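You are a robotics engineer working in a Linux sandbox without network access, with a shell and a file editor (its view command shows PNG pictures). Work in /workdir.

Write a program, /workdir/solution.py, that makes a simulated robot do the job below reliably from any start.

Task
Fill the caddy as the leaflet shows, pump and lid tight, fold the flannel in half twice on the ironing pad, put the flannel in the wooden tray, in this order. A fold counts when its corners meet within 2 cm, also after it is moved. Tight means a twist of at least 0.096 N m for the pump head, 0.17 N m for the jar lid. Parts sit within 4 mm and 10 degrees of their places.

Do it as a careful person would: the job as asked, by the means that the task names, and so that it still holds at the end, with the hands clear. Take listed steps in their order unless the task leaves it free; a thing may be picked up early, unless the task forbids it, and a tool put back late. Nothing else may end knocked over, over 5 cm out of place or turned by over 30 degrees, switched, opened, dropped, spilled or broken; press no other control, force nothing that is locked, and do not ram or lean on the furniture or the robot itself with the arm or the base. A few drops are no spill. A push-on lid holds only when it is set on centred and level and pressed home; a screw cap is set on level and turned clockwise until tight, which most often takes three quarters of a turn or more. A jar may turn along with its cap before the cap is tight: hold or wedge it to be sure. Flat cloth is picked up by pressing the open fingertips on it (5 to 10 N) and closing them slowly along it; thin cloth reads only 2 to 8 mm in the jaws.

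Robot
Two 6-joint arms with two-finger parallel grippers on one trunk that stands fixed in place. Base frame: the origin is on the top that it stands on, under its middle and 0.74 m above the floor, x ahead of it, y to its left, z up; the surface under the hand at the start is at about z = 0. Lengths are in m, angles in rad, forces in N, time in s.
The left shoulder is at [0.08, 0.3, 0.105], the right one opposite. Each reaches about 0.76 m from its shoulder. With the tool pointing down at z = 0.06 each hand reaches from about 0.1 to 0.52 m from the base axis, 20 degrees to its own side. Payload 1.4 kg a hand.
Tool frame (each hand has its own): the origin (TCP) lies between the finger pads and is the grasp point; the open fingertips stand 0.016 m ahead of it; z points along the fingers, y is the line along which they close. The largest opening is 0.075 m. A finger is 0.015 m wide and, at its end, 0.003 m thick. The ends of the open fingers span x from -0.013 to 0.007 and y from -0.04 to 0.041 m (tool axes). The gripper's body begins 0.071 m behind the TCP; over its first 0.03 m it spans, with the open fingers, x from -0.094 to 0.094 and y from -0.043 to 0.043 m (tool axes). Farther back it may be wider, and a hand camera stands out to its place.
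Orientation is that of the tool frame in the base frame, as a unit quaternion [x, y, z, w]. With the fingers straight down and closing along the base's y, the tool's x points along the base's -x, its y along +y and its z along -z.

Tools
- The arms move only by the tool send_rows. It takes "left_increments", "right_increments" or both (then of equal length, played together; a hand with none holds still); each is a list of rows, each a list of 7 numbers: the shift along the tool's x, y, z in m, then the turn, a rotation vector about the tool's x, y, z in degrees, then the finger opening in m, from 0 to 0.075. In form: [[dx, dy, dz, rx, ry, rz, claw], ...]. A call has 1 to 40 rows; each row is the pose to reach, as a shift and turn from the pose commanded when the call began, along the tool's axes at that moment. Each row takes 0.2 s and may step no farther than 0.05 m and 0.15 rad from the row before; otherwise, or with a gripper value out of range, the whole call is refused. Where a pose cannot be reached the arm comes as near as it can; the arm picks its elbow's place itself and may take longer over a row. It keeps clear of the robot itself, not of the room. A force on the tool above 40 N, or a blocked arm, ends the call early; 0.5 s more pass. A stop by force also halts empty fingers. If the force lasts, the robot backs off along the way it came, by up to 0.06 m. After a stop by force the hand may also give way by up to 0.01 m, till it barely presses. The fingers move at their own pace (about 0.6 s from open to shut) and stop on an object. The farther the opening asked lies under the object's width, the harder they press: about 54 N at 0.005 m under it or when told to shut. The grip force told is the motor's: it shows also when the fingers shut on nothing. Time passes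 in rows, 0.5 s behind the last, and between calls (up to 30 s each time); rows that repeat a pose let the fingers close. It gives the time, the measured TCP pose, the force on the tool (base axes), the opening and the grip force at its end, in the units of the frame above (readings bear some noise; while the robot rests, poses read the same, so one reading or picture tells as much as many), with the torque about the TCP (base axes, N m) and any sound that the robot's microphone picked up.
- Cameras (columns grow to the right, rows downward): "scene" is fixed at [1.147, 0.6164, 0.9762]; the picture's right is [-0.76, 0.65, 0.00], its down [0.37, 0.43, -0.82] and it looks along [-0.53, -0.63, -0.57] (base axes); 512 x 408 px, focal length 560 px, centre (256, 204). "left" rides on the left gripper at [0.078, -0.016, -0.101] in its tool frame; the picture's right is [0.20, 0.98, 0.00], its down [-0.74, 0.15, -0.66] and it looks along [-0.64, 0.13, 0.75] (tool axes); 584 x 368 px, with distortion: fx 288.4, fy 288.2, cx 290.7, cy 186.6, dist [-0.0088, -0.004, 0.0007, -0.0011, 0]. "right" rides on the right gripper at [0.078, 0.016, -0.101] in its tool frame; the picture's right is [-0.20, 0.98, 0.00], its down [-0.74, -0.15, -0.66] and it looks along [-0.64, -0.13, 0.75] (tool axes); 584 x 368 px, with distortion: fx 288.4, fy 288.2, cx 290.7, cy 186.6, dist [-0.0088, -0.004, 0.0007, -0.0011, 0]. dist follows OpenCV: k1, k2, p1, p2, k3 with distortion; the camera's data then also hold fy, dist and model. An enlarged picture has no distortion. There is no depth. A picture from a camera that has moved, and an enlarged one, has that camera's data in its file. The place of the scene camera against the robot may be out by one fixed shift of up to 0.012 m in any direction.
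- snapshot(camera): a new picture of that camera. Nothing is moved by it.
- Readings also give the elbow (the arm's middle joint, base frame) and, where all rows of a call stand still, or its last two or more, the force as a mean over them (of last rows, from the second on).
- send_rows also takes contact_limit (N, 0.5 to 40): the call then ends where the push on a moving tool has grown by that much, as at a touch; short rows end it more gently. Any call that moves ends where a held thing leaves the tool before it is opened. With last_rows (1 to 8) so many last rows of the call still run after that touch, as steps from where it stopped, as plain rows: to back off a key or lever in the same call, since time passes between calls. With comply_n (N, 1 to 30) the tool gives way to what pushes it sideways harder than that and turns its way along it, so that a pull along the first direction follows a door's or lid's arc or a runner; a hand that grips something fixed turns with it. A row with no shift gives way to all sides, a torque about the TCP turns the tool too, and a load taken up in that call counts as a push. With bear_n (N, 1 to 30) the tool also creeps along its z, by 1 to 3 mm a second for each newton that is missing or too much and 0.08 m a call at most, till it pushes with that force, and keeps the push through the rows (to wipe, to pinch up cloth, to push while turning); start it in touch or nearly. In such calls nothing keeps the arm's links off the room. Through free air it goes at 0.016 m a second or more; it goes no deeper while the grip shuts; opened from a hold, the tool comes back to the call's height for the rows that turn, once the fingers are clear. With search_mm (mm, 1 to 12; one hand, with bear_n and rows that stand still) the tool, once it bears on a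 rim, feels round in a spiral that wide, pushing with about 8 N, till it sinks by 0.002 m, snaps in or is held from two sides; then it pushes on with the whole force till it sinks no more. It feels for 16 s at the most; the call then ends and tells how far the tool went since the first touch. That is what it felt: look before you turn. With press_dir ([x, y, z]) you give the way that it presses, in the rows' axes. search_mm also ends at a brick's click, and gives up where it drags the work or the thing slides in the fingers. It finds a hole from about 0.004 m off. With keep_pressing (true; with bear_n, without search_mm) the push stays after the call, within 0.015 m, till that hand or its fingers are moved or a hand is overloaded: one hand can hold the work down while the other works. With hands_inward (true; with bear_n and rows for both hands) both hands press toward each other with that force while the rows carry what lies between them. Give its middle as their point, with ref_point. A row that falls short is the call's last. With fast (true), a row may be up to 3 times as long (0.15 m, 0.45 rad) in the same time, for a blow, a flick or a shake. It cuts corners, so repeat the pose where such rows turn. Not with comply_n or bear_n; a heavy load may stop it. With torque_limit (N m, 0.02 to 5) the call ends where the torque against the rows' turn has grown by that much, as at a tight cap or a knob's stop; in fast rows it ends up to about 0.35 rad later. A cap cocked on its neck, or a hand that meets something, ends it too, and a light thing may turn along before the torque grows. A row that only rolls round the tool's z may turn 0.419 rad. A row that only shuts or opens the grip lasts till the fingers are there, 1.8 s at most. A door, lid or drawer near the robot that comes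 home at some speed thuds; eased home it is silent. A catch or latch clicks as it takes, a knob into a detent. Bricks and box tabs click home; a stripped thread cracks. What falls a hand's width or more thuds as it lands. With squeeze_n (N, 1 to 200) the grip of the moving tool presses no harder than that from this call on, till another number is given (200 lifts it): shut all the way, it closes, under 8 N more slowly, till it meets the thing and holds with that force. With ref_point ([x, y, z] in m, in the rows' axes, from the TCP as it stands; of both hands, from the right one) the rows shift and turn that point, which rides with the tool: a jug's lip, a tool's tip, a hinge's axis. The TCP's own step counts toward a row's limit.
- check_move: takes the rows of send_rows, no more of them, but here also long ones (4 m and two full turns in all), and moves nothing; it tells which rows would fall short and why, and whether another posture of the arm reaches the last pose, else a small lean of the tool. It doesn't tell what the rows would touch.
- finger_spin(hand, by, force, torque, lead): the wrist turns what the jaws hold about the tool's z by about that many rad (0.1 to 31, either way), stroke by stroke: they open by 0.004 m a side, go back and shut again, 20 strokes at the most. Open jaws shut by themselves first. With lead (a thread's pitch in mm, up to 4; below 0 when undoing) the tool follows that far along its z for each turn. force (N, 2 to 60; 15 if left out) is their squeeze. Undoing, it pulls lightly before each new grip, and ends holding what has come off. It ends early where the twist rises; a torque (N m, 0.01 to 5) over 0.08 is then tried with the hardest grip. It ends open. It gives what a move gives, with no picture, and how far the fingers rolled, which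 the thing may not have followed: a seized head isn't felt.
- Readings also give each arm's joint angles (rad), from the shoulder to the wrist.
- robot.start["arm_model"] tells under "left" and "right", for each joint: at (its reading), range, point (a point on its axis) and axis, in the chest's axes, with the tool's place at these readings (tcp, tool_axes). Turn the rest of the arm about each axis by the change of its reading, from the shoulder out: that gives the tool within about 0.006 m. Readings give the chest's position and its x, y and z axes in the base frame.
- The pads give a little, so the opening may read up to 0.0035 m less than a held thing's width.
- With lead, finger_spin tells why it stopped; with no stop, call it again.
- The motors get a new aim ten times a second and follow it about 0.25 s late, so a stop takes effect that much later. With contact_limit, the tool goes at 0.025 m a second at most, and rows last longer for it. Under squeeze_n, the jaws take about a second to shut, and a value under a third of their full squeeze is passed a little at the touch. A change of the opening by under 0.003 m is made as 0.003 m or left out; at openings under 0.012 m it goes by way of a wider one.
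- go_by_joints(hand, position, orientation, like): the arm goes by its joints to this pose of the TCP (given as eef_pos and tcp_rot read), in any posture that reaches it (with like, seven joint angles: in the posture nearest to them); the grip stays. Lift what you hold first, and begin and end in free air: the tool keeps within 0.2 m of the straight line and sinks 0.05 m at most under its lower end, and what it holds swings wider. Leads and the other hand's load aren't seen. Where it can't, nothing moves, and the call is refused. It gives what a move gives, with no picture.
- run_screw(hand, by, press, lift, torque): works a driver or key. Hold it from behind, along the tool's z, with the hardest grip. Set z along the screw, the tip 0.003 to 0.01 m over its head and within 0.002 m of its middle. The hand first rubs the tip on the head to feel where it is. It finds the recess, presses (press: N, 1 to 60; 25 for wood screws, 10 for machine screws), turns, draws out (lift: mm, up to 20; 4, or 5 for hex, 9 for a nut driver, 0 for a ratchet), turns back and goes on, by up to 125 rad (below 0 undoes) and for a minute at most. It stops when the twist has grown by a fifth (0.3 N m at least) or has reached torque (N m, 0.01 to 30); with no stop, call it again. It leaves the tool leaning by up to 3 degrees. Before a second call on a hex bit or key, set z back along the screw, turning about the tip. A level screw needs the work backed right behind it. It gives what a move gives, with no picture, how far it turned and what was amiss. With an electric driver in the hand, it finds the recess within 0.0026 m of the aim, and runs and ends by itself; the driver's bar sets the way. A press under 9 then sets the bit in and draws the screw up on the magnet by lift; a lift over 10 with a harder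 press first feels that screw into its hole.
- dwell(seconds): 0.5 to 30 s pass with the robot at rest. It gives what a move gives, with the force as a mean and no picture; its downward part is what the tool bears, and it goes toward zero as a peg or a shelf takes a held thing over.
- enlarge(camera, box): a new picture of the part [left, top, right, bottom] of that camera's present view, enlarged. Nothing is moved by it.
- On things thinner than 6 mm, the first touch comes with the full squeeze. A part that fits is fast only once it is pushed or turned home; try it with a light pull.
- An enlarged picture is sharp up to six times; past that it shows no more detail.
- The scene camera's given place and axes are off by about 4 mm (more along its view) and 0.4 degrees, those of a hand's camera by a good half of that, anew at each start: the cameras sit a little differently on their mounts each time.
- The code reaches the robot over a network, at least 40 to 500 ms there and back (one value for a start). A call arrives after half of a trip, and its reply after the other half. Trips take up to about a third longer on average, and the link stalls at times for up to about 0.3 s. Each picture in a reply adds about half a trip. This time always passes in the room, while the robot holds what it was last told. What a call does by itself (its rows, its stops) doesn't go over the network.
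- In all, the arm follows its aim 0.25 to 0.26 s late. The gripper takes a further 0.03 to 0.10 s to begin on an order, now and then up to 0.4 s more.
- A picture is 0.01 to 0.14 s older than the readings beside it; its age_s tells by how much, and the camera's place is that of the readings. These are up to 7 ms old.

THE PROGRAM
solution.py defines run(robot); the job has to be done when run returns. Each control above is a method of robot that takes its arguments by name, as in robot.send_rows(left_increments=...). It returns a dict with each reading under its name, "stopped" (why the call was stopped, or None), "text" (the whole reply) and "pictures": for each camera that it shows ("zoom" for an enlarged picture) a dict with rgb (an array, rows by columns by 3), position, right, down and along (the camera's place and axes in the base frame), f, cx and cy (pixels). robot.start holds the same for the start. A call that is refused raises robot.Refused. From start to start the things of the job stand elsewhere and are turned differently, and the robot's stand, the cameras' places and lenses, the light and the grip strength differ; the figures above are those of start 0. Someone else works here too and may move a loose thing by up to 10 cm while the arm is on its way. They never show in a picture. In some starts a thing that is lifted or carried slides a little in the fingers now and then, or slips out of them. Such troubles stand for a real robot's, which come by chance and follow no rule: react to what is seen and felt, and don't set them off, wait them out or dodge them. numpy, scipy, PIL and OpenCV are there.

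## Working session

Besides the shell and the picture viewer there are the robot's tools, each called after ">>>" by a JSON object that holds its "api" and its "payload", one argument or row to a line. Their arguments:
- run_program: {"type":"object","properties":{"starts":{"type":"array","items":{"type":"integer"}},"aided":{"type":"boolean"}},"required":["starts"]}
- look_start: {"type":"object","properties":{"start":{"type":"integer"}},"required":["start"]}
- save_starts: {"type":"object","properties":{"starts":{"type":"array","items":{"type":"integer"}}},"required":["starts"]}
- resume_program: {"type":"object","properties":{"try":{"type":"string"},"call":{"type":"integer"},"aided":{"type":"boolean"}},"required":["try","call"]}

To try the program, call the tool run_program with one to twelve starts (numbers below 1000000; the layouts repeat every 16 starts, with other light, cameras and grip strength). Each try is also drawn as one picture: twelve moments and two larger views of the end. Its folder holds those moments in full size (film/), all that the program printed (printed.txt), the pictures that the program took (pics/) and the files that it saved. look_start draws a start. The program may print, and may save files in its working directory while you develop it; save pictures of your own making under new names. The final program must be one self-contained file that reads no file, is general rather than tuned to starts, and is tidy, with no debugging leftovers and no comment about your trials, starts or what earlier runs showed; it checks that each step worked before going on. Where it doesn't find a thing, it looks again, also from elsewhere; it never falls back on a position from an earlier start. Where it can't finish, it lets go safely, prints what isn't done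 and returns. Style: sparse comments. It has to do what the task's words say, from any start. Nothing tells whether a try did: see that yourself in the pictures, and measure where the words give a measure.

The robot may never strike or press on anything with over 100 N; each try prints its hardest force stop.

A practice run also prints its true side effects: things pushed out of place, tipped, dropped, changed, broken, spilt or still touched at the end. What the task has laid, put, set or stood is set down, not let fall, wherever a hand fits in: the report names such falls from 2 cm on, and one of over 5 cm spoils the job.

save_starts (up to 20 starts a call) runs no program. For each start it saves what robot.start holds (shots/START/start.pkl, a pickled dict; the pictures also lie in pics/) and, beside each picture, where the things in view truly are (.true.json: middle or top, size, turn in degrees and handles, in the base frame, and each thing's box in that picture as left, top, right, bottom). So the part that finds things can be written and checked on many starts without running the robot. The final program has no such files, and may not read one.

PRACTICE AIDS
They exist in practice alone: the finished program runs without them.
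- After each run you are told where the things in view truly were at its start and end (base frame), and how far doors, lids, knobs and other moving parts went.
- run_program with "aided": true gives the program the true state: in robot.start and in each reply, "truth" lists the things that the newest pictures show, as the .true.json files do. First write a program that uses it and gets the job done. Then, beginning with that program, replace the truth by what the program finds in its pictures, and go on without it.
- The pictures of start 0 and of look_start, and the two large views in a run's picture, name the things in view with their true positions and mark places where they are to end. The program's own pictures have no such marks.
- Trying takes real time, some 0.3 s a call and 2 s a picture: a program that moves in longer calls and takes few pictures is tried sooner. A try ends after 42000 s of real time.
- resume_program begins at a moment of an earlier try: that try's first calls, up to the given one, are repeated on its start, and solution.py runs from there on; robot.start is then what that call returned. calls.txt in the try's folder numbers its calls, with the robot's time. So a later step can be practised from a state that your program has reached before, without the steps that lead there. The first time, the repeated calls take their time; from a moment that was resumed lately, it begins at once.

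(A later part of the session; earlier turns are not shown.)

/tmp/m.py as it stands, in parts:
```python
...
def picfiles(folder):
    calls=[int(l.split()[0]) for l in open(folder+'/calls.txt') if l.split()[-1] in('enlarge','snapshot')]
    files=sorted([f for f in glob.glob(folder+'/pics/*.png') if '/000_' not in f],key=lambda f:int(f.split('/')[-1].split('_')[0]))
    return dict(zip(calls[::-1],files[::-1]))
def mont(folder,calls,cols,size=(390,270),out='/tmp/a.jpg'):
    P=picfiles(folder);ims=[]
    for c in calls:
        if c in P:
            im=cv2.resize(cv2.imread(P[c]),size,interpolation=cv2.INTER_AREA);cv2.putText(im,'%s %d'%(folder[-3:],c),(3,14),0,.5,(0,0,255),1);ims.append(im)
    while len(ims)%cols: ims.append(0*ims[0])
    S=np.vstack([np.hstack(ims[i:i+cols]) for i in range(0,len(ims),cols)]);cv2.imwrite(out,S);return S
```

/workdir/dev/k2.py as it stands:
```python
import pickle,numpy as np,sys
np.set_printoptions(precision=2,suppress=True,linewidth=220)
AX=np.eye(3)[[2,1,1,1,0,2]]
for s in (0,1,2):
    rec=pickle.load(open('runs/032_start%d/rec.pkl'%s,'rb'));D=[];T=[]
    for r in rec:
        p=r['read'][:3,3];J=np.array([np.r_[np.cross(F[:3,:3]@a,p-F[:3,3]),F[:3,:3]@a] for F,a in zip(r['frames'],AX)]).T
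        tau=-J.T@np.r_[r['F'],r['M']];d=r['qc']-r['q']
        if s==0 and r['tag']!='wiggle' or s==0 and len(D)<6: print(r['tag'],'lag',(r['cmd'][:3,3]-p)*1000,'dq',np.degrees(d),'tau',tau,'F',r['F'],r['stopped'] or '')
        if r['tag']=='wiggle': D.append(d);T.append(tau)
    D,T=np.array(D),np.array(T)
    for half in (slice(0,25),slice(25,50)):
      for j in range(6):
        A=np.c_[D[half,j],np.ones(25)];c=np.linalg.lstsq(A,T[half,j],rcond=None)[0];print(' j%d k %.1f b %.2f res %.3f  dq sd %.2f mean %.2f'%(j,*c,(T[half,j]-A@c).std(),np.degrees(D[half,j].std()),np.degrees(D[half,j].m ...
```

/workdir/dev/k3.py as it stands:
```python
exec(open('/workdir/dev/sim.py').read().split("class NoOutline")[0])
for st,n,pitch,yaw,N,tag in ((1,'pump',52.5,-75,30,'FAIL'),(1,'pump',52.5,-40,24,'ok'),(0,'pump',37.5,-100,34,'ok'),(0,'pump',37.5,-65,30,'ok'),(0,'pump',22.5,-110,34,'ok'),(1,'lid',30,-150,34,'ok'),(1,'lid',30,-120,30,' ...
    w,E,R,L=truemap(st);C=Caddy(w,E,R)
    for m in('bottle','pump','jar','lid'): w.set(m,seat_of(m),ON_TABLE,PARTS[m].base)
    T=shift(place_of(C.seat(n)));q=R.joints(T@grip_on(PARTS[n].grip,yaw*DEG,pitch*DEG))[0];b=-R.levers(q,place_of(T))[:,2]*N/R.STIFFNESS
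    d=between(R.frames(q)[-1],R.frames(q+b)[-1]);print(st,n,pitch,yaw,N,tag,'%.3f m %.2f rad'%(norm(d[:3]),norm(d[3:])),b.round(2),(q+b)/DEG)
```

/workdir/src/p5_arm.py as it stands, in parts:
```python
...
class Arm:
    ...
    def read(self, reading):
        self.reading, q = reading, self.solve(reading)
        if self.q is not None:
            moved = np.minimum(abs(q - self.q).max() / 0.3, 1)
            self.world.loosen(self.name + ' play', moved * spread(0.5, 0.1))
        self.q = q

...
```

```bash
cd /workdir; cat src/p9_run.py; cat dev/res.sh; cat dev/mk.sh; cat /tmp/m.py /tmp/v2.py /tmp/p.py /tmp/k3.py; ls runs | tail -30
```

```text
def run(robot):
    world = Map()
    eyes = Eyes(robot, world)
    right, left = Arm(robot, 'right', world), Arm(robot, 'left', world)
    caddy, flannel = Caddy(world, eyes, right), Flannel(world, eyes, right, left)
    undone = []

    def attempt(what, step, *args):
        try:
            step(*args)
            return True
        except Exception as error:
            undone.append(what)
            print('Not done: %s (%s).' % (what, error))
            with suppress(Exception):
                caddy.give_up()
                flannel.give_up()

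    if attempt('the whole job', caddy.survey):
        for name, part in PARTS.items():
            if 'the ' + part.base in undone:
                undone.append('the ' + name)
                print('Not done: the %s (its base is missing).' % name)
            else:
                attempt('the ' + name, caddy.install, name)
        attempt('the flannel', flannel.finish)
    attempt('clearing the hands', flannel.stand_clear)
#!/bin/bash
cd /workdir; date; for d in $(ls -d runs/$1_* | sort -t t -k3 -n); do echo "${d##*start} $(grep -E "@ ($2)|Trace|Error|Trouble" $d/log.txt | sed 's/^[^@]*@//' | tr '\n' ' ')"; done
#!/bin/bash
cd /workdir; cat src/p*.py "$@" > solution.py; python -c "import ast;ast.parse(open('solution.py').read())"
import sys,glob,cv2,numpy as np
def picfiles(folder):
    calls=[int(l.split()[0]) for l in open(folder+'/calls.txt') if l.split()[-1] in('enlarge','snapshot')]
    files=sorted([f for f in glob.glob(folder+'/pics/*.png') if '/000_' not in f],key=lambda f:int(f.split('/')[-1].split('_')[0]))
    return dict(zip(calls[::-1],files[::-1]))
def mont(folder,calls,cols,size=(390,270),out='/tmp/a.jpg'):
    P=picfiles(folder);ims=[]
    for c in calls:
        if c in P:
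            im=cv2.resize(cv2.imread(P[c]),size,interpolation=cv2.INTER_AREA);cv2.putText(im,'%s %d'%(folder[-3:],c),(3,14),0,.5,(0,0,255),1);ims.append(im)
    while len(ims)%cols: ims.append(0*ims[0])
    S=np.vstack([np.hstack(ims[i:i+cols]) for i in range(0,len(ims),cols)]);cv2.imwrite(out,S);return S
exec(open('/tmp/m.py').read())
def stage(folder):
    P=picfiles(folder);cs=sorted(P);kind=''.join(P[c].split('_')[-1][0] for c in cs)
    i=kind.rfind('rszzrzrzzlzzrszzlz')
    return [cs[i+k] for k in (3,6,8,9,11,15,16)] if i>=0 else None
if __name__=='__main__':
    S=[]
    for a in sys.argv[1:]:
        f='runs/0%s_start%s'%({'3':52,'4':56,'2':48}[a[0]],a);c=stage(f);print(a,c)
        if c: S.append(mont(f,c[1:],6,(325,235)))
    cv2.imwrite('/tmp/a.jpg',np.vstack(S))
exec(open('/tmp/m.py').read())
import json
from scipy.spatial.transform import Rotation as Ro
def hp(folder,calls):
    P=picfiles(folder)
    j0=json.load(open(folder+'/pics/000_right.json'))
    for c in calls:
        if c in P and ('right' in P[c] or 'left' in P[c]):
            j=json.load(open(P[c][:-3]+'json'));R=np.c_[j['right'],j['down'],j['along']]
            s=1 if 'right' in P[c] else -1
            M=np.array([[-.2*s,.98,0],[-.74,-.15*s,-.66],[-.64,-.13*s,.75]]).T
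            Rt=R@M.T;p=np.array(j['position'])-Rt@[.078,.016*s,-.101]
            print(c,P[c].split('/')[-1],(p*1000).round(),'z',Rt[:,2].round(2),'y',Rt[:,1].round(2))
exec(open('/tmp/k2.py').read().split("D52=")[0])
D56={400:([[187,177],[198,166],[184,143],[197,167]],(232,62),82),401:([[170,115],[183,130],[176,125],[181,110]],(232,30),89),402:([[193,163],[187,159],[190,157],[201,156]],(230,54),79),
403:([[228,176],[222,171],[222,177],[204,151]],(256,71),80),404:([[330,180],[332,184],[327,178],[327,167]],(364,76),77),405:([[263,195],[272,193],[263,194],[261,188]],(295,86),77),
406:([[215,159],[210,156],[211,152],[221,155]],(302,93),118),407:([[251,134],[255,134],[253,135],[251,126]],(344,77),122),408:([[345,169],[353,168],[344,163],[350,159]],(368,60),73),
409:([[132,135],[133,135],[128,128],[131,123]],(190,40),94),410:([[270,134],[269,134],[265,129],[274,121]],(339,40),94),411:([[218,154],[227,178],[217,156],[234,202]],(266,85),79)}
tab(D56)
051_start184
051_start185
051_start202
051_start205
051_start209
051_start211
052_start300
052_start301
052_start302
052_start303
052_start304
052_start305
052_start306
052_start307
052_start308
052_start309
052_start310
052_start311
056_start400
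056_start401
056_start402
056_start403
056_start404
056_start405
056_start406
056_start407
056_start408
056_start409
056_start410
056_start411
```

```bash
cd /workdir; cat dev/xe.py dev/xg.py dev/xl.py dev/xm.py dev/shim.py; python - <<'E'
exec(open('/tmp/m.py').read())
f='runs/056_start407'
P=picfiles(f);cs=sorted(P)[-6:];print([(c,P[c]) for c in cs])
mont(f,cs,3,(520,400))
E
```

```text
SHOTS=[]
def I(x): return str((np.array(x)*1000).round().astype(int).tolist()).replace(' ','')
def variant():
    if not STATE['truth']: return -1
    C=np.array([[324,-249],[297,-300],[319,-263],[293,-262],[310,-254],[309,-246],[305,-259],[294,-261],[331,-259],[312,-304],[322,-287],[331,-239],[309,-305],[327,-246],[329,-242],[299,-311]])
    return int(norm(C-np.array(STATE['truth']['flannel']['centre'][:2])*1000,axis=1).argmin())
def keep(rgb,tag):
    im=cv2.resize(rgb[:,:,::-1],(358,286),interpolation=cv2.INTER_AREA);cv2.putText(im,tag,(3,14),0,0.5,(0,0,255),1);SHOTS.append(im)
    cv2.imwrite('shots.jpg',sheet(SHOTS,4))
def tcorners(): return np.array(STATE['truth']['flannel']['own_corners']) if 'flannel' in STATE['truth'] else np.zeros((4,3))
def cshot(F,tag,view=None):
    view=view or F.eyes.around(F.world['pad'],.17,.1);keep(view.rgb,tag);c=tcorners();B=np.array(F.axes);log('#',tag,I(c))
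    pickle.dump(dict(state=state_of(F.eyes),picture=view.picture,corners=c,tag=tag),open('shot%03d.pkl'%STATE['calls'],'wb'))
    if tag=='first_fold': log('@ F1',I([B@(c[3]-c[0]),B@(c[2]-c[1])]))
    if tag in('second_fold','to_tray','square'): log('@',tag[:3].upper(),I([B@(c[i]-c.mean(0))*[1,-1] for i in(2,1,0,3)]),'**%.0f**'%(1000*norm(c[:,None,:2]-c[:,:2],axis=-1).max()))
_outline=Flannel.outline
def outline(self,*names):
    _z=self.eyes.zoom;got=[];self.eyes.zoom=lambda p:got.append(_z(p)) or got[0]
    try: return _outline(self,*names)
    finally:
        del self.eyes.zoom
        if len(names)==1: cshot(self,STATE.pop('stage','held'),got[0]);ckpt(self.eyes)
Flannel.outline=outline
def staged(n):
    f=getattr(Flannel,n)
    def g(self,*a):
        log('>',n,*[I(x) for x in a[1:]]);f(self,*a);STATE['stage']=n
    setattr(Flannel,n,g)
for n in('first_fold','second_fold','to_tray','square'): staged(n)
_pinch=Flannel.pinch
def pinch(self,arm,T,*a):
    _pinch(arm,T,*a);log('@ nip',arm.name[0],I(np.array(self.axes)@(arm.tip-tips(T))),'w%.1f'%(arm.width*1000))
Flannel.pinch=pinch
_corner=Outline.corner
def corner(self,guess,inward,*a):
    r=_corner(self,guess,inward,*a);log('corner',I(r),'from guess',I(np.array(inward)@(r-guess)));return r
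Outline.corner=corner
_letgo=Flannel.let_go
def let_go(self,arms,*a):
    if STATE.get('more'): cshot(self,'laid')
    _letgo(arms,*a)
Flannel.let_go=let_go
_ti0=Trouble.__init__
def ti0(s,m): log('@ !!',m);_ti0(s,m)
Trouble.__init__=ti0

def TT(): return {NAMES.get(n,'pump' if n=='pump head' else n):t for n,t in STATE['truth'].items()}
def dyaw(a,b): return TT()[a]['yaw']-TT()[b]['yaw'] if a in TT() else 0
def caddy_at(): return I(STATE['truth']['bamboo caddy']['centre'][:2])+'%.0f'%STATE['truth']['bamboo caddy']['yaw'] if STATE['truth'] else ''
_lower=Caddy.lower
def lower(self,part,target):
    name=self.arm.held;STATE['stirs']=0
    t=STATE['t'];ok=_lower(self,part,target);T=inv(target())@self.world[name]
    log('@ LOW',name[:4],'s%d'%STATE['stirs'],'ok' if ok else 'FAIL',I(T[:3,3]),'t%.0f'%(tilt_of(T)/DEG),caddy_at());return ok
Caddy.lower=lower
_stir=Caddy.stir
def stir(self,part,target,*a):
    STATE['stirs']=STATE.get('stirs',0)+1;_stir(self,part,target,*a);log('   stirred',(place_of(inv(target())@self.world[self.arm.held])*1000).round(1))
Caddy.stir=stir
_stroke=Arm.stroke
def stroke(self,g,way=Z):
    f=_stroke(self,g,way);log('   stroke0 miss',((self.tip-tips(g))*1000).round(1))
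    def again(g): f(g);log('   stroke miss',((self.tip-tips(g))*1000).round(1));STATE['goal']=g
    return again
Arm.stroke=stroke
_jaws=Arm.jaws
def jaws(self,claw,squeeze=None):
    a=self.tip;_jaws(self,claw,squeeze)
    if squeeze and 'goal' in STATE: log('@ GR',((a-tips(STATE['goal']))*1000).round(1),'%.1f'%((self.tip-tips(STATE['goal']))[2]*1000))
Arm.jaws=jaws
_twist=Caddy.twist
def twist(self,a,push):
    name=self.arm.held;d=dyaw(name,PARTS[name].base);r=_twist(self,a,push)
    log('@ TW',name,'%.0f N%.0f'%(a/DEG,push),r,'before %.0f'%(d%360),caddy_at());return r
Caddy.twist=twist
def report():
    T=TT()
    if not T: return
    c=T['caddy'];C=shift(np.array(c['centre'])*[1,1,0])@turn(Z,np.radians(c['yaw']-90));out=[]
    for n,p in PARTS.items():
        root=n
        while PARTS[root].base!='caddy': root=PARTS[root].base
        if n in T: out.append('%s%s'%(n[:3],I(np.r_[(carry(inv(C),np.array([T[n]['centre']]))[0]-np.array(PARTS[root].seat)*MM)[:2],T[n]['foot_top_z'][1]])))
    log('@ END',*out,'nozzle %.0f'%(T['pump']['yaw']-c['yaw']),caddy_at())
_finish=Flannel.finish
def finish(self):
    report();STATE['stage']='flat';_finish(self);log('@ DONE')
Flannel.finish=finish
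_ins=Caddy.install
def ins(self,n): _ins(self,n);log('@ T',n[:4],'%.0f'%STATE['t'])
Caddy.install=ins

START=int(os.getcwd().split('start')[-1]) if 'start' in os.getcwd() else 0
def spread_(): c=tcorners();return 1000*norm(c[:,None,:2]-c[:,:2],axis=-1).max()
_shut=Flannel.shut
def shut(F,lip,lean):
    keep(F.eyes.hand(F.left).rgb,'hand');c=tcorners()[[2,1,0,3]]
    pad=STATE['truth'].get('ironing pad',dict(centre=0));v=F.axes[1]
    log('@ PU',I((c-pad.get('centre',pad.get('top')))@v-PAD),'z',I(c[:,2]),'%.0f'%spread_())
    _shut(F,lip,lean)
    log('@ SH l%d w%.1f'%(lean,F.left.width*1000),I(F.left.tip-lip(0,0)))
Flannel.shut=shut
_beyond=Outline.beyond
def beyond(O,p,o,lo,hi,reach=.035):
    r=_beyond(O,p,o,lo,hi,reach)
    if reach==.07: log('@ OV %.0f'%(13+r*1000))
    return r
Outline.beyond=beyond
_route=Arm.route
def route(a,g):
    p=_route(a,g)
    if a.held: f=(p@a.world.value[a.held])[:,2,3]*1000;log('   route %.0f/%.0f'%(f.max(),f[-1]))
    return p
Arm.route=route

def cloth_only(robot):
    world=Map();eyes=Eyes(robot,world);R,L=Arm(robot,'right',world),Arm(robot,'left',world);STATE['cap']=530
    STATE['stage']='flat'
    Caddy(world,eyes,R).survey();F=Flannel(world,eyes,R,L);_finish(F);log('@ DONE')
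_dev=run
def run(robot):
    _dev(robot);os._exit(3)
experiment=cloth_only

# ======== dev shim
import os, sys, time, pickle, traceback
LOG=open('log.txt','w');STATE=dict(calls=0,truth={},t=0,pic=0)
def log(*a):
    print('[%d %.0f]'%(STATE['calls'],STATE['t']),*a,file=LOG,flush=True)
class Cap_(BaseException): pass
class Spy:
    def __init__(s,robot): s.r=robot;s.start=robot.start;s.Refused=robot.Refused;s.note(robot.start)
    def note(s,r):
        if r.get('truth'):
            for t in r['truth']: STATE['truth'][t['name']]=t
        STATE['t']=r.get('time',STATE['t'])
    def __getattr__(s,n):
        f=getattr(s.r,n)
        def g(**k):
            if STATE['t']>STATE.get('cap',2300): raise Cap_('cap')
            r=f(**k);STATE['calls']+=1;s.note(r)
            for c,p in (r.get('pictures') or {}).items(): p['file']=os.path.abspath('pics/%03d_%s.png'%(STATE['calls'],c));p['call']=STATE['calls']
            if n not in('snapshot','enlarge'):
                hs=[h for h in('left','right') if h+'_increments' in k] or [k.get('hand','right')]
                rows=k.get(hs[0]+'_increments',[])
                extra=[l for l in r['text'].split('\n') if not l.startswith(('left_','right_','time','chest','right joints allow','left joints allow'))]
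                log('  ',n,len(rows),{a:(np.round(b,2).tolist() if isinstance(b,list) else b) for a,b in k.items() if 'incr' not in a},
                    *['%s p%s F%s M%s w%.1f g%.0f'%(h[0],(np.array(r[h+'_eef_pos'])*1000).round(1),np.array(r[h+'_wrist_force']),np.array(r[h+'_torque']),r[h+'_gripper_width']*1000,r[h+'_gripper_force']) for h in hs],r['stopped'] or '',' | '.join(extra)[:400])
            return r
        return g
def errors(w):
    out=[]
    for t in STATE['truth'].values():
        n=NAMES.get(t['name'],'pump' if t['name']=='pump head' else None)
        if n in w.things and n not in('leaflet','pad','tray'):
            h={'pump':0}.get(n,t['size'][2]/2);c=carry(w[n],h*Z[None])[0];e=(c-t['centre'])*1000
            if n=='pump': e[2]=(w[n][2,3]+0.040-t['foot_top_z'][1])*1000;e[:2]=0
            if norm(e)>2.5: out.append('%s%s'%(n,e.round(0).astype(int)))
    return ' '.join(out)
_vinit=View.__init__
def vinit(s,p,c,*a): _vinit(s,p,c,*a);s.picture=p
View.__init__=vinit
def ckpt(eyes,tag=''):
    pickle.dump(dict(state_of(eyes),whole=eyes.whole.picture,S=STATE),open('ckpt%d.pkl'%STATE['calls'],'wb'));log('CKPT',STATE['calls'],tag)
def resume(robot,path):
    d=pickle.load(open(path,'rb'));STATE.update(d['S'])
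    return rebuild(d,robot,d['whole'])
def tr(*names):
    return ' '.join('%s%s y%.0f t%.0f'%(n.split()[-1],(np.array(t['centre'])*1000).round().astype(int),t['yaw'],t['tilt']) for n,t in STATE['truth'].items() if any(k in n for k in names))
_look=Eyes.look
def look(self,views,pushed=None):
    pickle.dump(dict(touched=pushed,state=state_of(self),truth=STATE['truth'],views=[(v.camera,{k:x for k,x in v.picture.items() if k!='rgb'}) for v in views]),open('look%03d.pkl'%(STATE['pic']+1),'wb'))
    t0=time.process_time();m=_look(self,views,pushed);w=self.world
    held=[a.held for a in w.arms.values() if a.held]
    STATE['pic']+=1
    log('look#%d'%STATE['pic'],'cpu %.1f'%(time.process_time()-t0),'MOVED %s'%list(m) if m else '',' || '.join(' '.join('%s%.0f'%(n[:3],10*a.mean()) for n,a in v.match.items()) for v in views),'ERR',errors(w))
    cv2.imwrite('look%03d.jpg'%STATE['pic'],sheet([draw(w,v,1.3) for v in views[:2]],2),[cv2.IMWRITE_JPEG_QUALITY,85])
    return m
Eyes.look=look
def traced(cls,*names):
    for n in names:
        def mk(n,f):
            def g(self,*a,**k):
                t0=time.process_time();log('>',n,*[x for x in a if isinstance(x,(str,float,int))]);r=f(self,*a,**k)
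                show=lambda x:('Grip(m%.1f pitch%.0f yaw%.0f side%d way%s)'%(x.merit*1000,x.pitch/DEG,np.degrees(np.arctan2(-x.tool[0,1],x.tool[1,1])),x.side,x.way.round(1)) if isinstance(x,Grip) else ' '.join(map(show,x)) if isinstance(x,tuple) else str(place_of(x)) if isinstance(x,np.ndarray) and x.shape==(4,4) else str(x))
                log('<',n,show(r),'cpu %.1f'%(time.process_time()-t0))
                if n in('survey','install','bring'): ckpt(self.eyes,n)
                return r
            return g
        if hasattr(cls,n): setattr(cls,n,mk(n,getattr(cls,n)))
traced(Caddy,'survey','plan','grasp','sweep','bring','release','install')

_run=run
def run(robot):
    try: globals().get('experiment',_run)(Spy(robot))
    except (Exception,Cap_):
        log(traceback.format_exc());print(traceback.format_exc()[-90:])
[(605, 'runs/056_start407/pics/654_left.png'), (606, 'runs/056_start407/pics/655_zoom.png'), (612, 'runs/056_start407/pics/661_right.png'), (613, 'runs/056_start407/pics/662_scene.png'), (614, 'runs/056_start407/pics/663_zoom.png'), (615, 'runs/056_start407/pics/664_zoom.png')]
```

View /tmp/a.jpg

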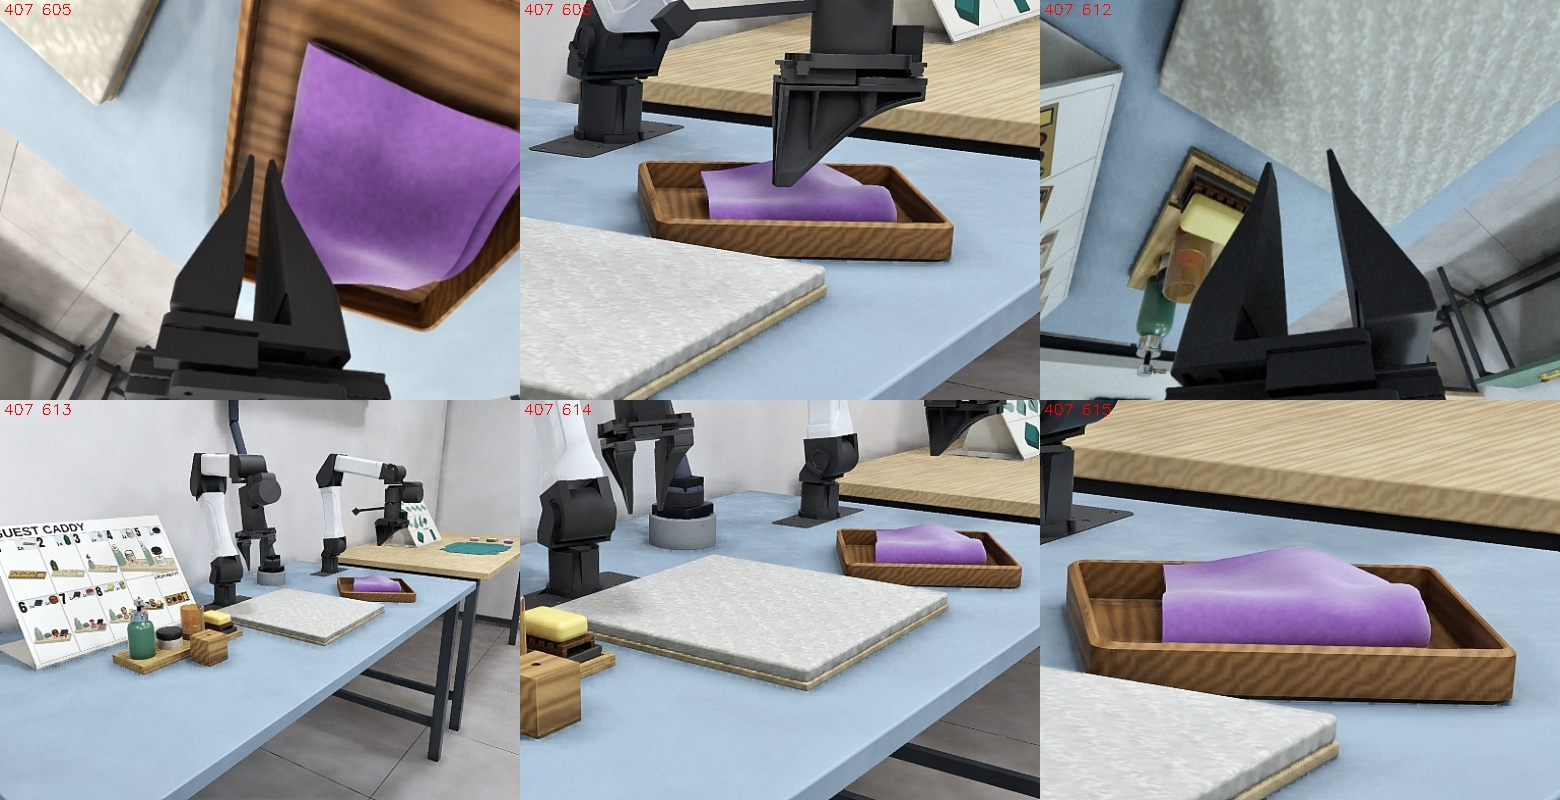

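```bash
cd /workdir; python /tmp/k3.py; python /tmp/k2.py; dev/res.sh 051 'F1|SEC|SQU|TO_|PU|OV|SH|nip r'; dev/res.sh 050 'F1|SEC|SQU|TO_|PU|OV|SH|nip r'
```

```text
400 [-59.  74.] [11. 25. -2. 34. 10. 26.] 34
401 [-58.  94.] [  7.   5.  -6. -10.   5. -15.] 20
402 [-59.  93.] [-3.  1.  2.  6. 11.  1.] 14
403 [-52.  98.] [  1.  -6.   6.   0. -13. -29.] 35
404 [-59.  91.] [  4.   7.   2.   3.   2. -11.] 18
405 [-55.  98.] [ 9.  1. -0.  1. -1. -6.] 12
406 [-53.  95.] [ 1.  4.  7.  4. 10. -2.] 11
407 [-46.  97.] [ 1. -2. -2.  0. -6. -7.] 9
408 [-53.  91.] [ 7.  7. -1.  6.  7. -2.] 11
409 [-56.  92.] [ 5.  7.  4.  7.  3. -5.] 12
410 [-68.  94.] [ 4.  5.  5.  5.  8. -9.] 14
411 [-62.  60.] [ 6. 24.  1. -2.  8. 48.] 51
mean [ 4.4  6.5  1.5  4.5  3.7 -0.8] sd [ 3.8  8.7  3.7 10.   7.  19. ]
300 [-65.  92.] [ 11.   7.  -0.  -7.   2. -18.] 26
301 [-60.  90.] [ 3.  9. -3.  9.  2. -2.] 12
302 [-54.  99.] [ 4.  0. -4. -0. -5. -7.] 12
304 [-62.  65.] [ 5. 34.  6. 34.  8. 27.] 35
305 [-32.  98.] [-10.   1. -12.   1.  -8. -12.] 14
306 [-54.  92.] [-1.  7. -4.  6.  4.  6.] 8
307 [-57.  94.] [-10.  -6. -15. -20. -14. -16.] 25
308 [-49.  99.] [  2.  -4.   3.  -0.  -6. -20.] 21
309 [-54.  98.] [  4.  -0.   2.  -3.  -1. -14.] 14
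310 [-49.  96.] [  1.   3.  -5.   1.  -2. -12.] 16
mean [ 0.9  5.1 -3.3  2.1 -1.9 -6.8] sd [ 6.2 10.6  6.2 13.   6.1 13.6]
176 [-39.  99.] [ 1.  1.  1. 10. -3.  1.] 10
184 [-51.  85.] [ 3.  2. -5. 13. -7.  4.] 14
185 [-68.  86.] [  7.   4.   2.  -2.  -1. -12.] 17
202 [-58.  89.] [11.  9. -1.  2. 12. -1.] 14
205 [-52.  94.] [ 6.  5.  3.  5.  7. -6.] 12
209 [-56.  96.] [ 6.  3. -0.  3.  7. -7.] 12
211 [-60.  93.] [ 4.  7.  6.  6.  9. -2.] 10
178 [-49.  94.] [ 3.  6.  6.  4. 12.  3.] 12
180 [-59.  93.] [ 4.  6. 16.  5. 15. -1.] 17
181 [-57.  95.] [ 3.  4. 10.  4.  9. -4.] 11
182 [-42.  99.] [  4.  -1.   2.  -5.   5. -13.] 14
183 [-52.  97.] [ 4.  2.  2.  2.  0. -1.] 5
mean [ 4.6  3.9  3.6  4.1  5.4 -3.3] sd [2.5 2.7 5.3 4.5 6.5 5.2]
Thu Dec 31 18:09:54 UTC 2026
176  nip r [-20,1] w4.4  F1 [[2,-15],[-8,1]]  nip r [1,30] w11.1  SEC [[-4,-3],[1,-1],[2,-1],[1,6]] **9**  OV 10  PU [9,10,9,2] z [22,38,44,52] 9  SH l35 w10.0 [-1,-16,40]  TO_ [[2,4],[1,-5],[-1,-5],[-2,6]] **11**  SQU [[0,3],[1,2],[1,-7],[-3,2]] **10** 
178  nip r [-19,0] w4.2  F1 [[9,-14],[-6,0]]  nip r [2,27] w11.1  SEC [[-4,-2],[-2,-4],[-1,-2],[7,8]] **16**  OV 3  OV 10  PU [9,11,10,0] z [25,37,42,49] 14  SH l35 w9.2 [-1,-17,41]  TO_ [[-5,4],[-3,-4],[2,-3],[6,3]] **11**  SQU [[-5,3],[-2,-2],[1,-1],[6,0]] **12** 
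180  nip r [-19,1] w4.0  F1 [[7,-13],[-8,2]]  nip r [0,30] w11.6  SEC [[-7,3],[-2,3],[5,-10],[5,4]] **18**  OV 4  OV 4  OV 12  PU [14,15,27,13] z [21,37,40,50] 18  SH l51 w9.6 [-1,-15,42]  TO_ [[-8,5],[-5,-2],[8,-10],[5,7]] **22**  SQU [[-9,3],[-5,-3],[8,-3],[6,4]] **17** 
181  nip r [-18,0] w4.3  F1 [[6,-12],[-10,-1]]  nip r [1,30] w11.6  SEC [[-7,1],[-1,1],[4,-10],[3,8]] **18**  OV 11  PU [11,11,22,4] z [25,37,44,48] 18  SH l49 w9.4 [0,-13,40]  TO_ [[-6,3],[-2,-2],[5,-9],[3,9]] **18**  SQU [[-6,1],[-2,-3],[5,-3],[3,5]] **11** 
182  nip r [-22,1] w4.3  F1 [[6,-17],[-8,2]]  nip r [2,32] w8.8  SEC [[-2,-6],[2,-5],[-3,1],[3,11]] **18**  OV 7  OV 7  OV 8  PU [9,8,3,-6] z [25,37,40,47] 17  SH l45 w9.4 [-2,-14,41]  TO_ [[-2,-4],[0,-6],[-1,1],[3,9]] **16**  SQU [[-3,-5],[1,-4],[-1,0],[3,8]] **14** 
183  nip r [-19,-1] w4.0  F1 [[5,-16],[-9,0]]  nip r [2,29] w11.5  SEC [[-5,4],[2,2],[2,-10],[0,5]] **15**  OV 19  PU [10,12,24,9] z [25,33,39,49] 15  SH l49 w9.5 [-1,-15,41]  TO_ [[-1,2],[3,0],[0,-8],[-1,6]] **15**  SQU [[-2,1],[2,-2],[1,-1],[-1,2]] **5** 
184  nip r [-17,0] w4.2  F1 [[2,-9],[-8,4]]  nip r [2,30] w9.9  SEC [[2,4],[6,6],[-4,-12],[-5,3]] **21**  OV 17  PU [8,6,24,9] z [25,31,39,44] 21  SH l45 w9.1 [-1,-15,43]  TO_ [[3,6],[5,4],[-3,-13],[-5,3]] **20**  SQU [[2,5],[5,3],[-3,-8],[-5,1]] **14** 
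185  nip r [-20,-1] w3.9  F1 [[-1,-19],[-12,-6]]  nip r [1,28] w11.7  SEC [[-2,-3],[6,-4],[-1,0],[-3,7]] **14**  OV 11  PU [11,13,8,1] z [24,38,42,48] 14  SH l55 w9.3 [0,-13,44]  TO_ [[-2,-3],[5,-5],[0,-1],[-2,9]] **16**  SQU [[-2,-3],[5,-6],[0,-1],[-3,9]] **17** 
202  nip r [-19,0] w4.3  F1 [[13,-22],[-13,-7]]  nip r [3,29] w7.5  SEC [[-5,2],[5,-6],[-7,1],[8,2]] **15**  OV 5  OV 6  OV 15  PU [9,19,12,11] z [25,39,40,52] 15  SH l49 w9.5 [-1,-13,41]  TO_ [[-4,3],[5,-12],[-6,4],[6,5]] **19**  SQU [[-5,3],[5,-7],[-6,1],[7,3]] **14** 
205  nip r [-19,-1] w4.1  F1 [[8,-19],[-9,-6]]  nip r [5,33] w7.2  SEC [[-4,0],[3,-5],[-2,-2],[3,8]] **13**  OV 12  PU [9,14,11,1] z [24,34,39,50] 13  SH l45 w9.2 [-1,-16,41]  TO_ [[-4,2],[2,-7],[-2,-2],[4,7]] **14**  SQU [[-4,1],[2,-4],[-1,-4],[3,7]] **12** 
209  nip r [-19,-1] w4.2  F1 [[6,-12],[-7,7]]  nip r [2,26] w8.2  SEC [[-2,-2],[2,0],[-5,-3],[4,6]] **13**  OV 6  OV 10  PU [10,9,13,2] z [25,34,40,48] 13  SH l51 w9.0 [-1,-14,42]  TO_ [[-3,0],[2,-4],[-4,-4],[5,8]] **15**  SQU [[-3,0],[3,-3],[-3,-3],[4,7]] **12** 
211  nip r [-19,0] w4.3  F1 [[7,-12],[-9,1]]  nip r [1,28] w8.3  SEC [[-5,1],[1,1],[0,-7],[4,6]] **14**  OV 6  OV 11  PU [12,13,20,7] z [24,36,44,48] 14  SH l47 w9.2 [0,-14,42]  TO_ [[-5,3],[-2,-3],[2,-8],[4,8]] **16**  SQU [[-5,3],[-1,-4],[1,-3],[4,4]] **10** 
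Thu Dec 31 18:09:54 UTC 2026
176  nip r [-20,0] w4.4  F1 [[2,-13],[-8,4]]  nip r [1,28] w11.5  SEC [[-2,-3],[3,-2],[-1,-3],[-1,8]] **11**  OV -20  OV -10  OV -7  OV 5  PU [-20,-21,-26,-35] z [25,33,37,42] 16  SH l39 w2.2 [1,-11,37]  OV -9  OV 7  OV 8  OV 11  PU [12,1,-11,-25] z [23,39,40,43] 37  SH l41 w8.1 [0,-15,43]  TO_ [[5,-12],[4,-7],[-6,3],[-2,15]] **28**  SQU [[6,-8],[4,-7],[-7,1],[-4,14]] **25** 
178  nip r [-18,-1] w4.2  F1 [[9,-14],[-9,0]]  nip r [2,27] w8.2  SEC [[-3,-2],[4,-5],[-4,1],[4,7]] **12**  OV -1  OV 8  OV 8  OV 8  PU [6,11,4,0] z [25,38,39,48] 11  SH l39 w9.2 [1,-17,41]  TO_ [[-3,0],[0,-8],[-4,2],[6,6]] **15**  SQU [[-4,0],[1,-6],[-3,1],[6,5]] **12** 
180  nip r [-18,-1] w4.3  F1 [[8,-14],[-8,1]]  nip r [1,29] w9.2  SEC [[-6,1],[-2,1],[2,-9],[5,6]] **15**  OV -5  OV 17  PU [13,15,25,12] z [22,35,41,47] 14  SH l51 w9.6 [0,-15,44]  TO_ [[-5,4],[-4,-2],[3,-9],[7,7]] **17**  SQU [[-6,2],[-4,-3],[3,-5],[6,6]] **14** 
181  nip r [-18,0] w4.3  F1 [[6,-12],[-5,7]]  nip r [2,28] w11.1  SEC [[-2,-3],[1,-1],[0,-3],[2,7]] **11**  OV 13  PU [16,15,17,6] z [22,36,42,49] 11  SH l51 w9.5 [1,-15,43]  TO_ [[0,-1],[0,-3],[-1,-5],[1,10]] **15**  SQU [[0,-2],[0,-2],[-1,-2],[1,5]] **8** 
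182  nip r [-19,-1] w4.2  F1 [[7,-17],[-8,-1]]  nip r [0,29] w8.6  SEC [[-5,-1],[1,-2],[0,-4],[4,8]] **13**  OV 10  PU [13,14,17,4] z [24,35,41,49] 13  SH l45 w9.3 [-1,-16,43]  TO_ [[-2,2],[0,-3],[0,-6],[3,7]] **13**  SQU [[-2,0],[0,-3],[0,-2],[2,4]] **7** 
183  nip r [-20,0] w4.0  F1 [[7,-13],[-11,4]]  nip r [2,31] w11.5  SEC [[-3,-6],[5,-5],[-4,1],[2,11]] **18**  OV 13  PU [15,16,11,1] z [21,38,37,49] 15  SH l47 w9.7 [0,-15,42]  TO_ [[-4,-3],[4,-6],[-3,-1],[2,10]] **17**  SQU [[-4,-3],[4,-4],[-3,1],[3,5]] **10** 
184  nip r [-18,0] w4.2  F1 [[-2,-14],[-5,3]]  nip r [4,27] w9.6  SEC [[-1,-3],[3,-2],[0,-2],[-3,7]] **12**  OV -15  OV -10  OV 4  OV 6  PU [4,9,9,-10] z [25,35,41,44] 21  SH l49 w9.1 [0,-14,42]  TO_ [[1,-7],[5,-10],[1,-3],[-7,20]] **32**  SQU [[1,-6],[5,-6],[2,-5],[-8,17]] **25** 
185  nip r [-17,0] w4.2  F1 [[-5,-15],[-7,-1]]  nip r [2,30] w6.6  SEC [[-2,-6],[4,-8],[-6,6],[4,7]] **17**  OV -34  OV 6  OV 6  OV 10  PU [11,18,3,3] z [24,41,38,44] 18  SH l55 w8.7 [2,-13,43]  TO_ [[1,-14],[1,-10],[-7,13],[4,11]] **29**  SQU [[2,-13],[1,-9],[-7,11],[4,11]] **26** 
202  nip r [-19,0] w4.3  F1 [[16,-21],[-8,-2]]  nip r [3,28] w8.0  SEC [[-6,5],[0,-2],[-4,-2],[10,-1]] **17**  OV 4  OV 14  PU [9,17,18,15] z [25,36,42,52] 18  SH l47 w9.2 [0,-14,43]  TO_ [[-3,3],[2,-9],[-7,2],[8,4]] **15**  SQU [[-3,5],[2,-4],[-8,-1],[8,0]] **16** 
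205  nip r [-19,1] w4.1  F1 [[9,-20],[-13,-3]]  nip r [2,31] w7.4  SEC [[-6,2],[5,-1],[-2,-6],[2,6]] **13**  OV 5  OV 15  PU [17,20,25,12] z [22,32,38,48] 13  SH l47 w9.5 [1,-15,43]  TO_ [[-5,4],[5,-3],[-1,-8],[0,7]] **14**  SQU [[-6,3],[5,-3],[0,-4],[1,4]] **13** 
209  nip r [-20,-1] w4.2  F1 [[0,-10],[-7,7]]  nip r [1,26] w10.1  SEC [[-5,-4],[-1,3],[6,-7],[0,8]] **16**  OV 10  PU [13,6,15,0] z [24,40,47,48] 17  SH l49 w8.8 [0,-14,41]  TO_ [[-1,-2],[-2,2],[5,-8],[-1,9]] **17**  SQU [[-1,1],[-2,1],[5,-8],[-1,5]] **15** 
211  nip r [-19,0] w4.3  F1 [[9,-14],[-9,2]]  nip r [1,28] w8.3  SEC [[-5,1],[1,-1],[0,-8],[5,7]] **16**  OV 6  OV 15  PU [14,17,24,9] z [23,34,41,51] 16  SH l47 w9.2 [1,-16,43]  TO_ [[-5,4],[0,-4],[1,-9],[5,9]] **18**  SQU [[-6,3],[-1,-3],[1,-4],[5,4]] **10** 
```

```bash
cd /workdir; python - <<'E'
exec(open('/tmp/m.py').read())
S=[]
for f in ('runs/056_start400','runs/056_start411','runs/052_start304'):
    P=picfiles(f);cs=sorted(P);kind=''.join(P[c].split('_')[-1][0] for c in cs)
    i=kind.rfind('rszzrzrzzlzzrszzlz');print(f,kind[i:],cs[i:])
    S.append(mont(f,[cs[i+k] for k in (15,16,17,18)],4,(480,330)))
cv2.imwrite('/tmp/a.jpg',np.vstack(S))
E
```

```text
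runs/056_start400 rszzrzrzzlzzrszzlzlzrszzlzrszz [559, 560, 561, 562, 564, 565, 567, 568, 574, 578, 579, 584, 588, 589, 590, 591, 593, 594, 600, 605, 610, 611, 612, 613, 615, 616, 622, 623, 624, 625]
runs/056_start411 rszzrzrzzlzzrszzlzlzrszzlzrszz [574, 575, 576, 577, 579, 580, 582, 583, 589, 593, 594, 600, 604, 605, 606, 607, 609, 610, 616, 621, 626, 627, 628, 629, 631, 632, 638, 639, 640, 641]
runs/052_start304 rszzrzrzzlzzrszzlzlzrszzlzrszz [663, 664, 665, 666, 668, 669, 671, 672, 677, 681, 682, 686, 690, 691, 692, 693, 695, 696, 702, 707, 712, 713, 714, 715, 717, 718, 724, 725, 726, 727]
```

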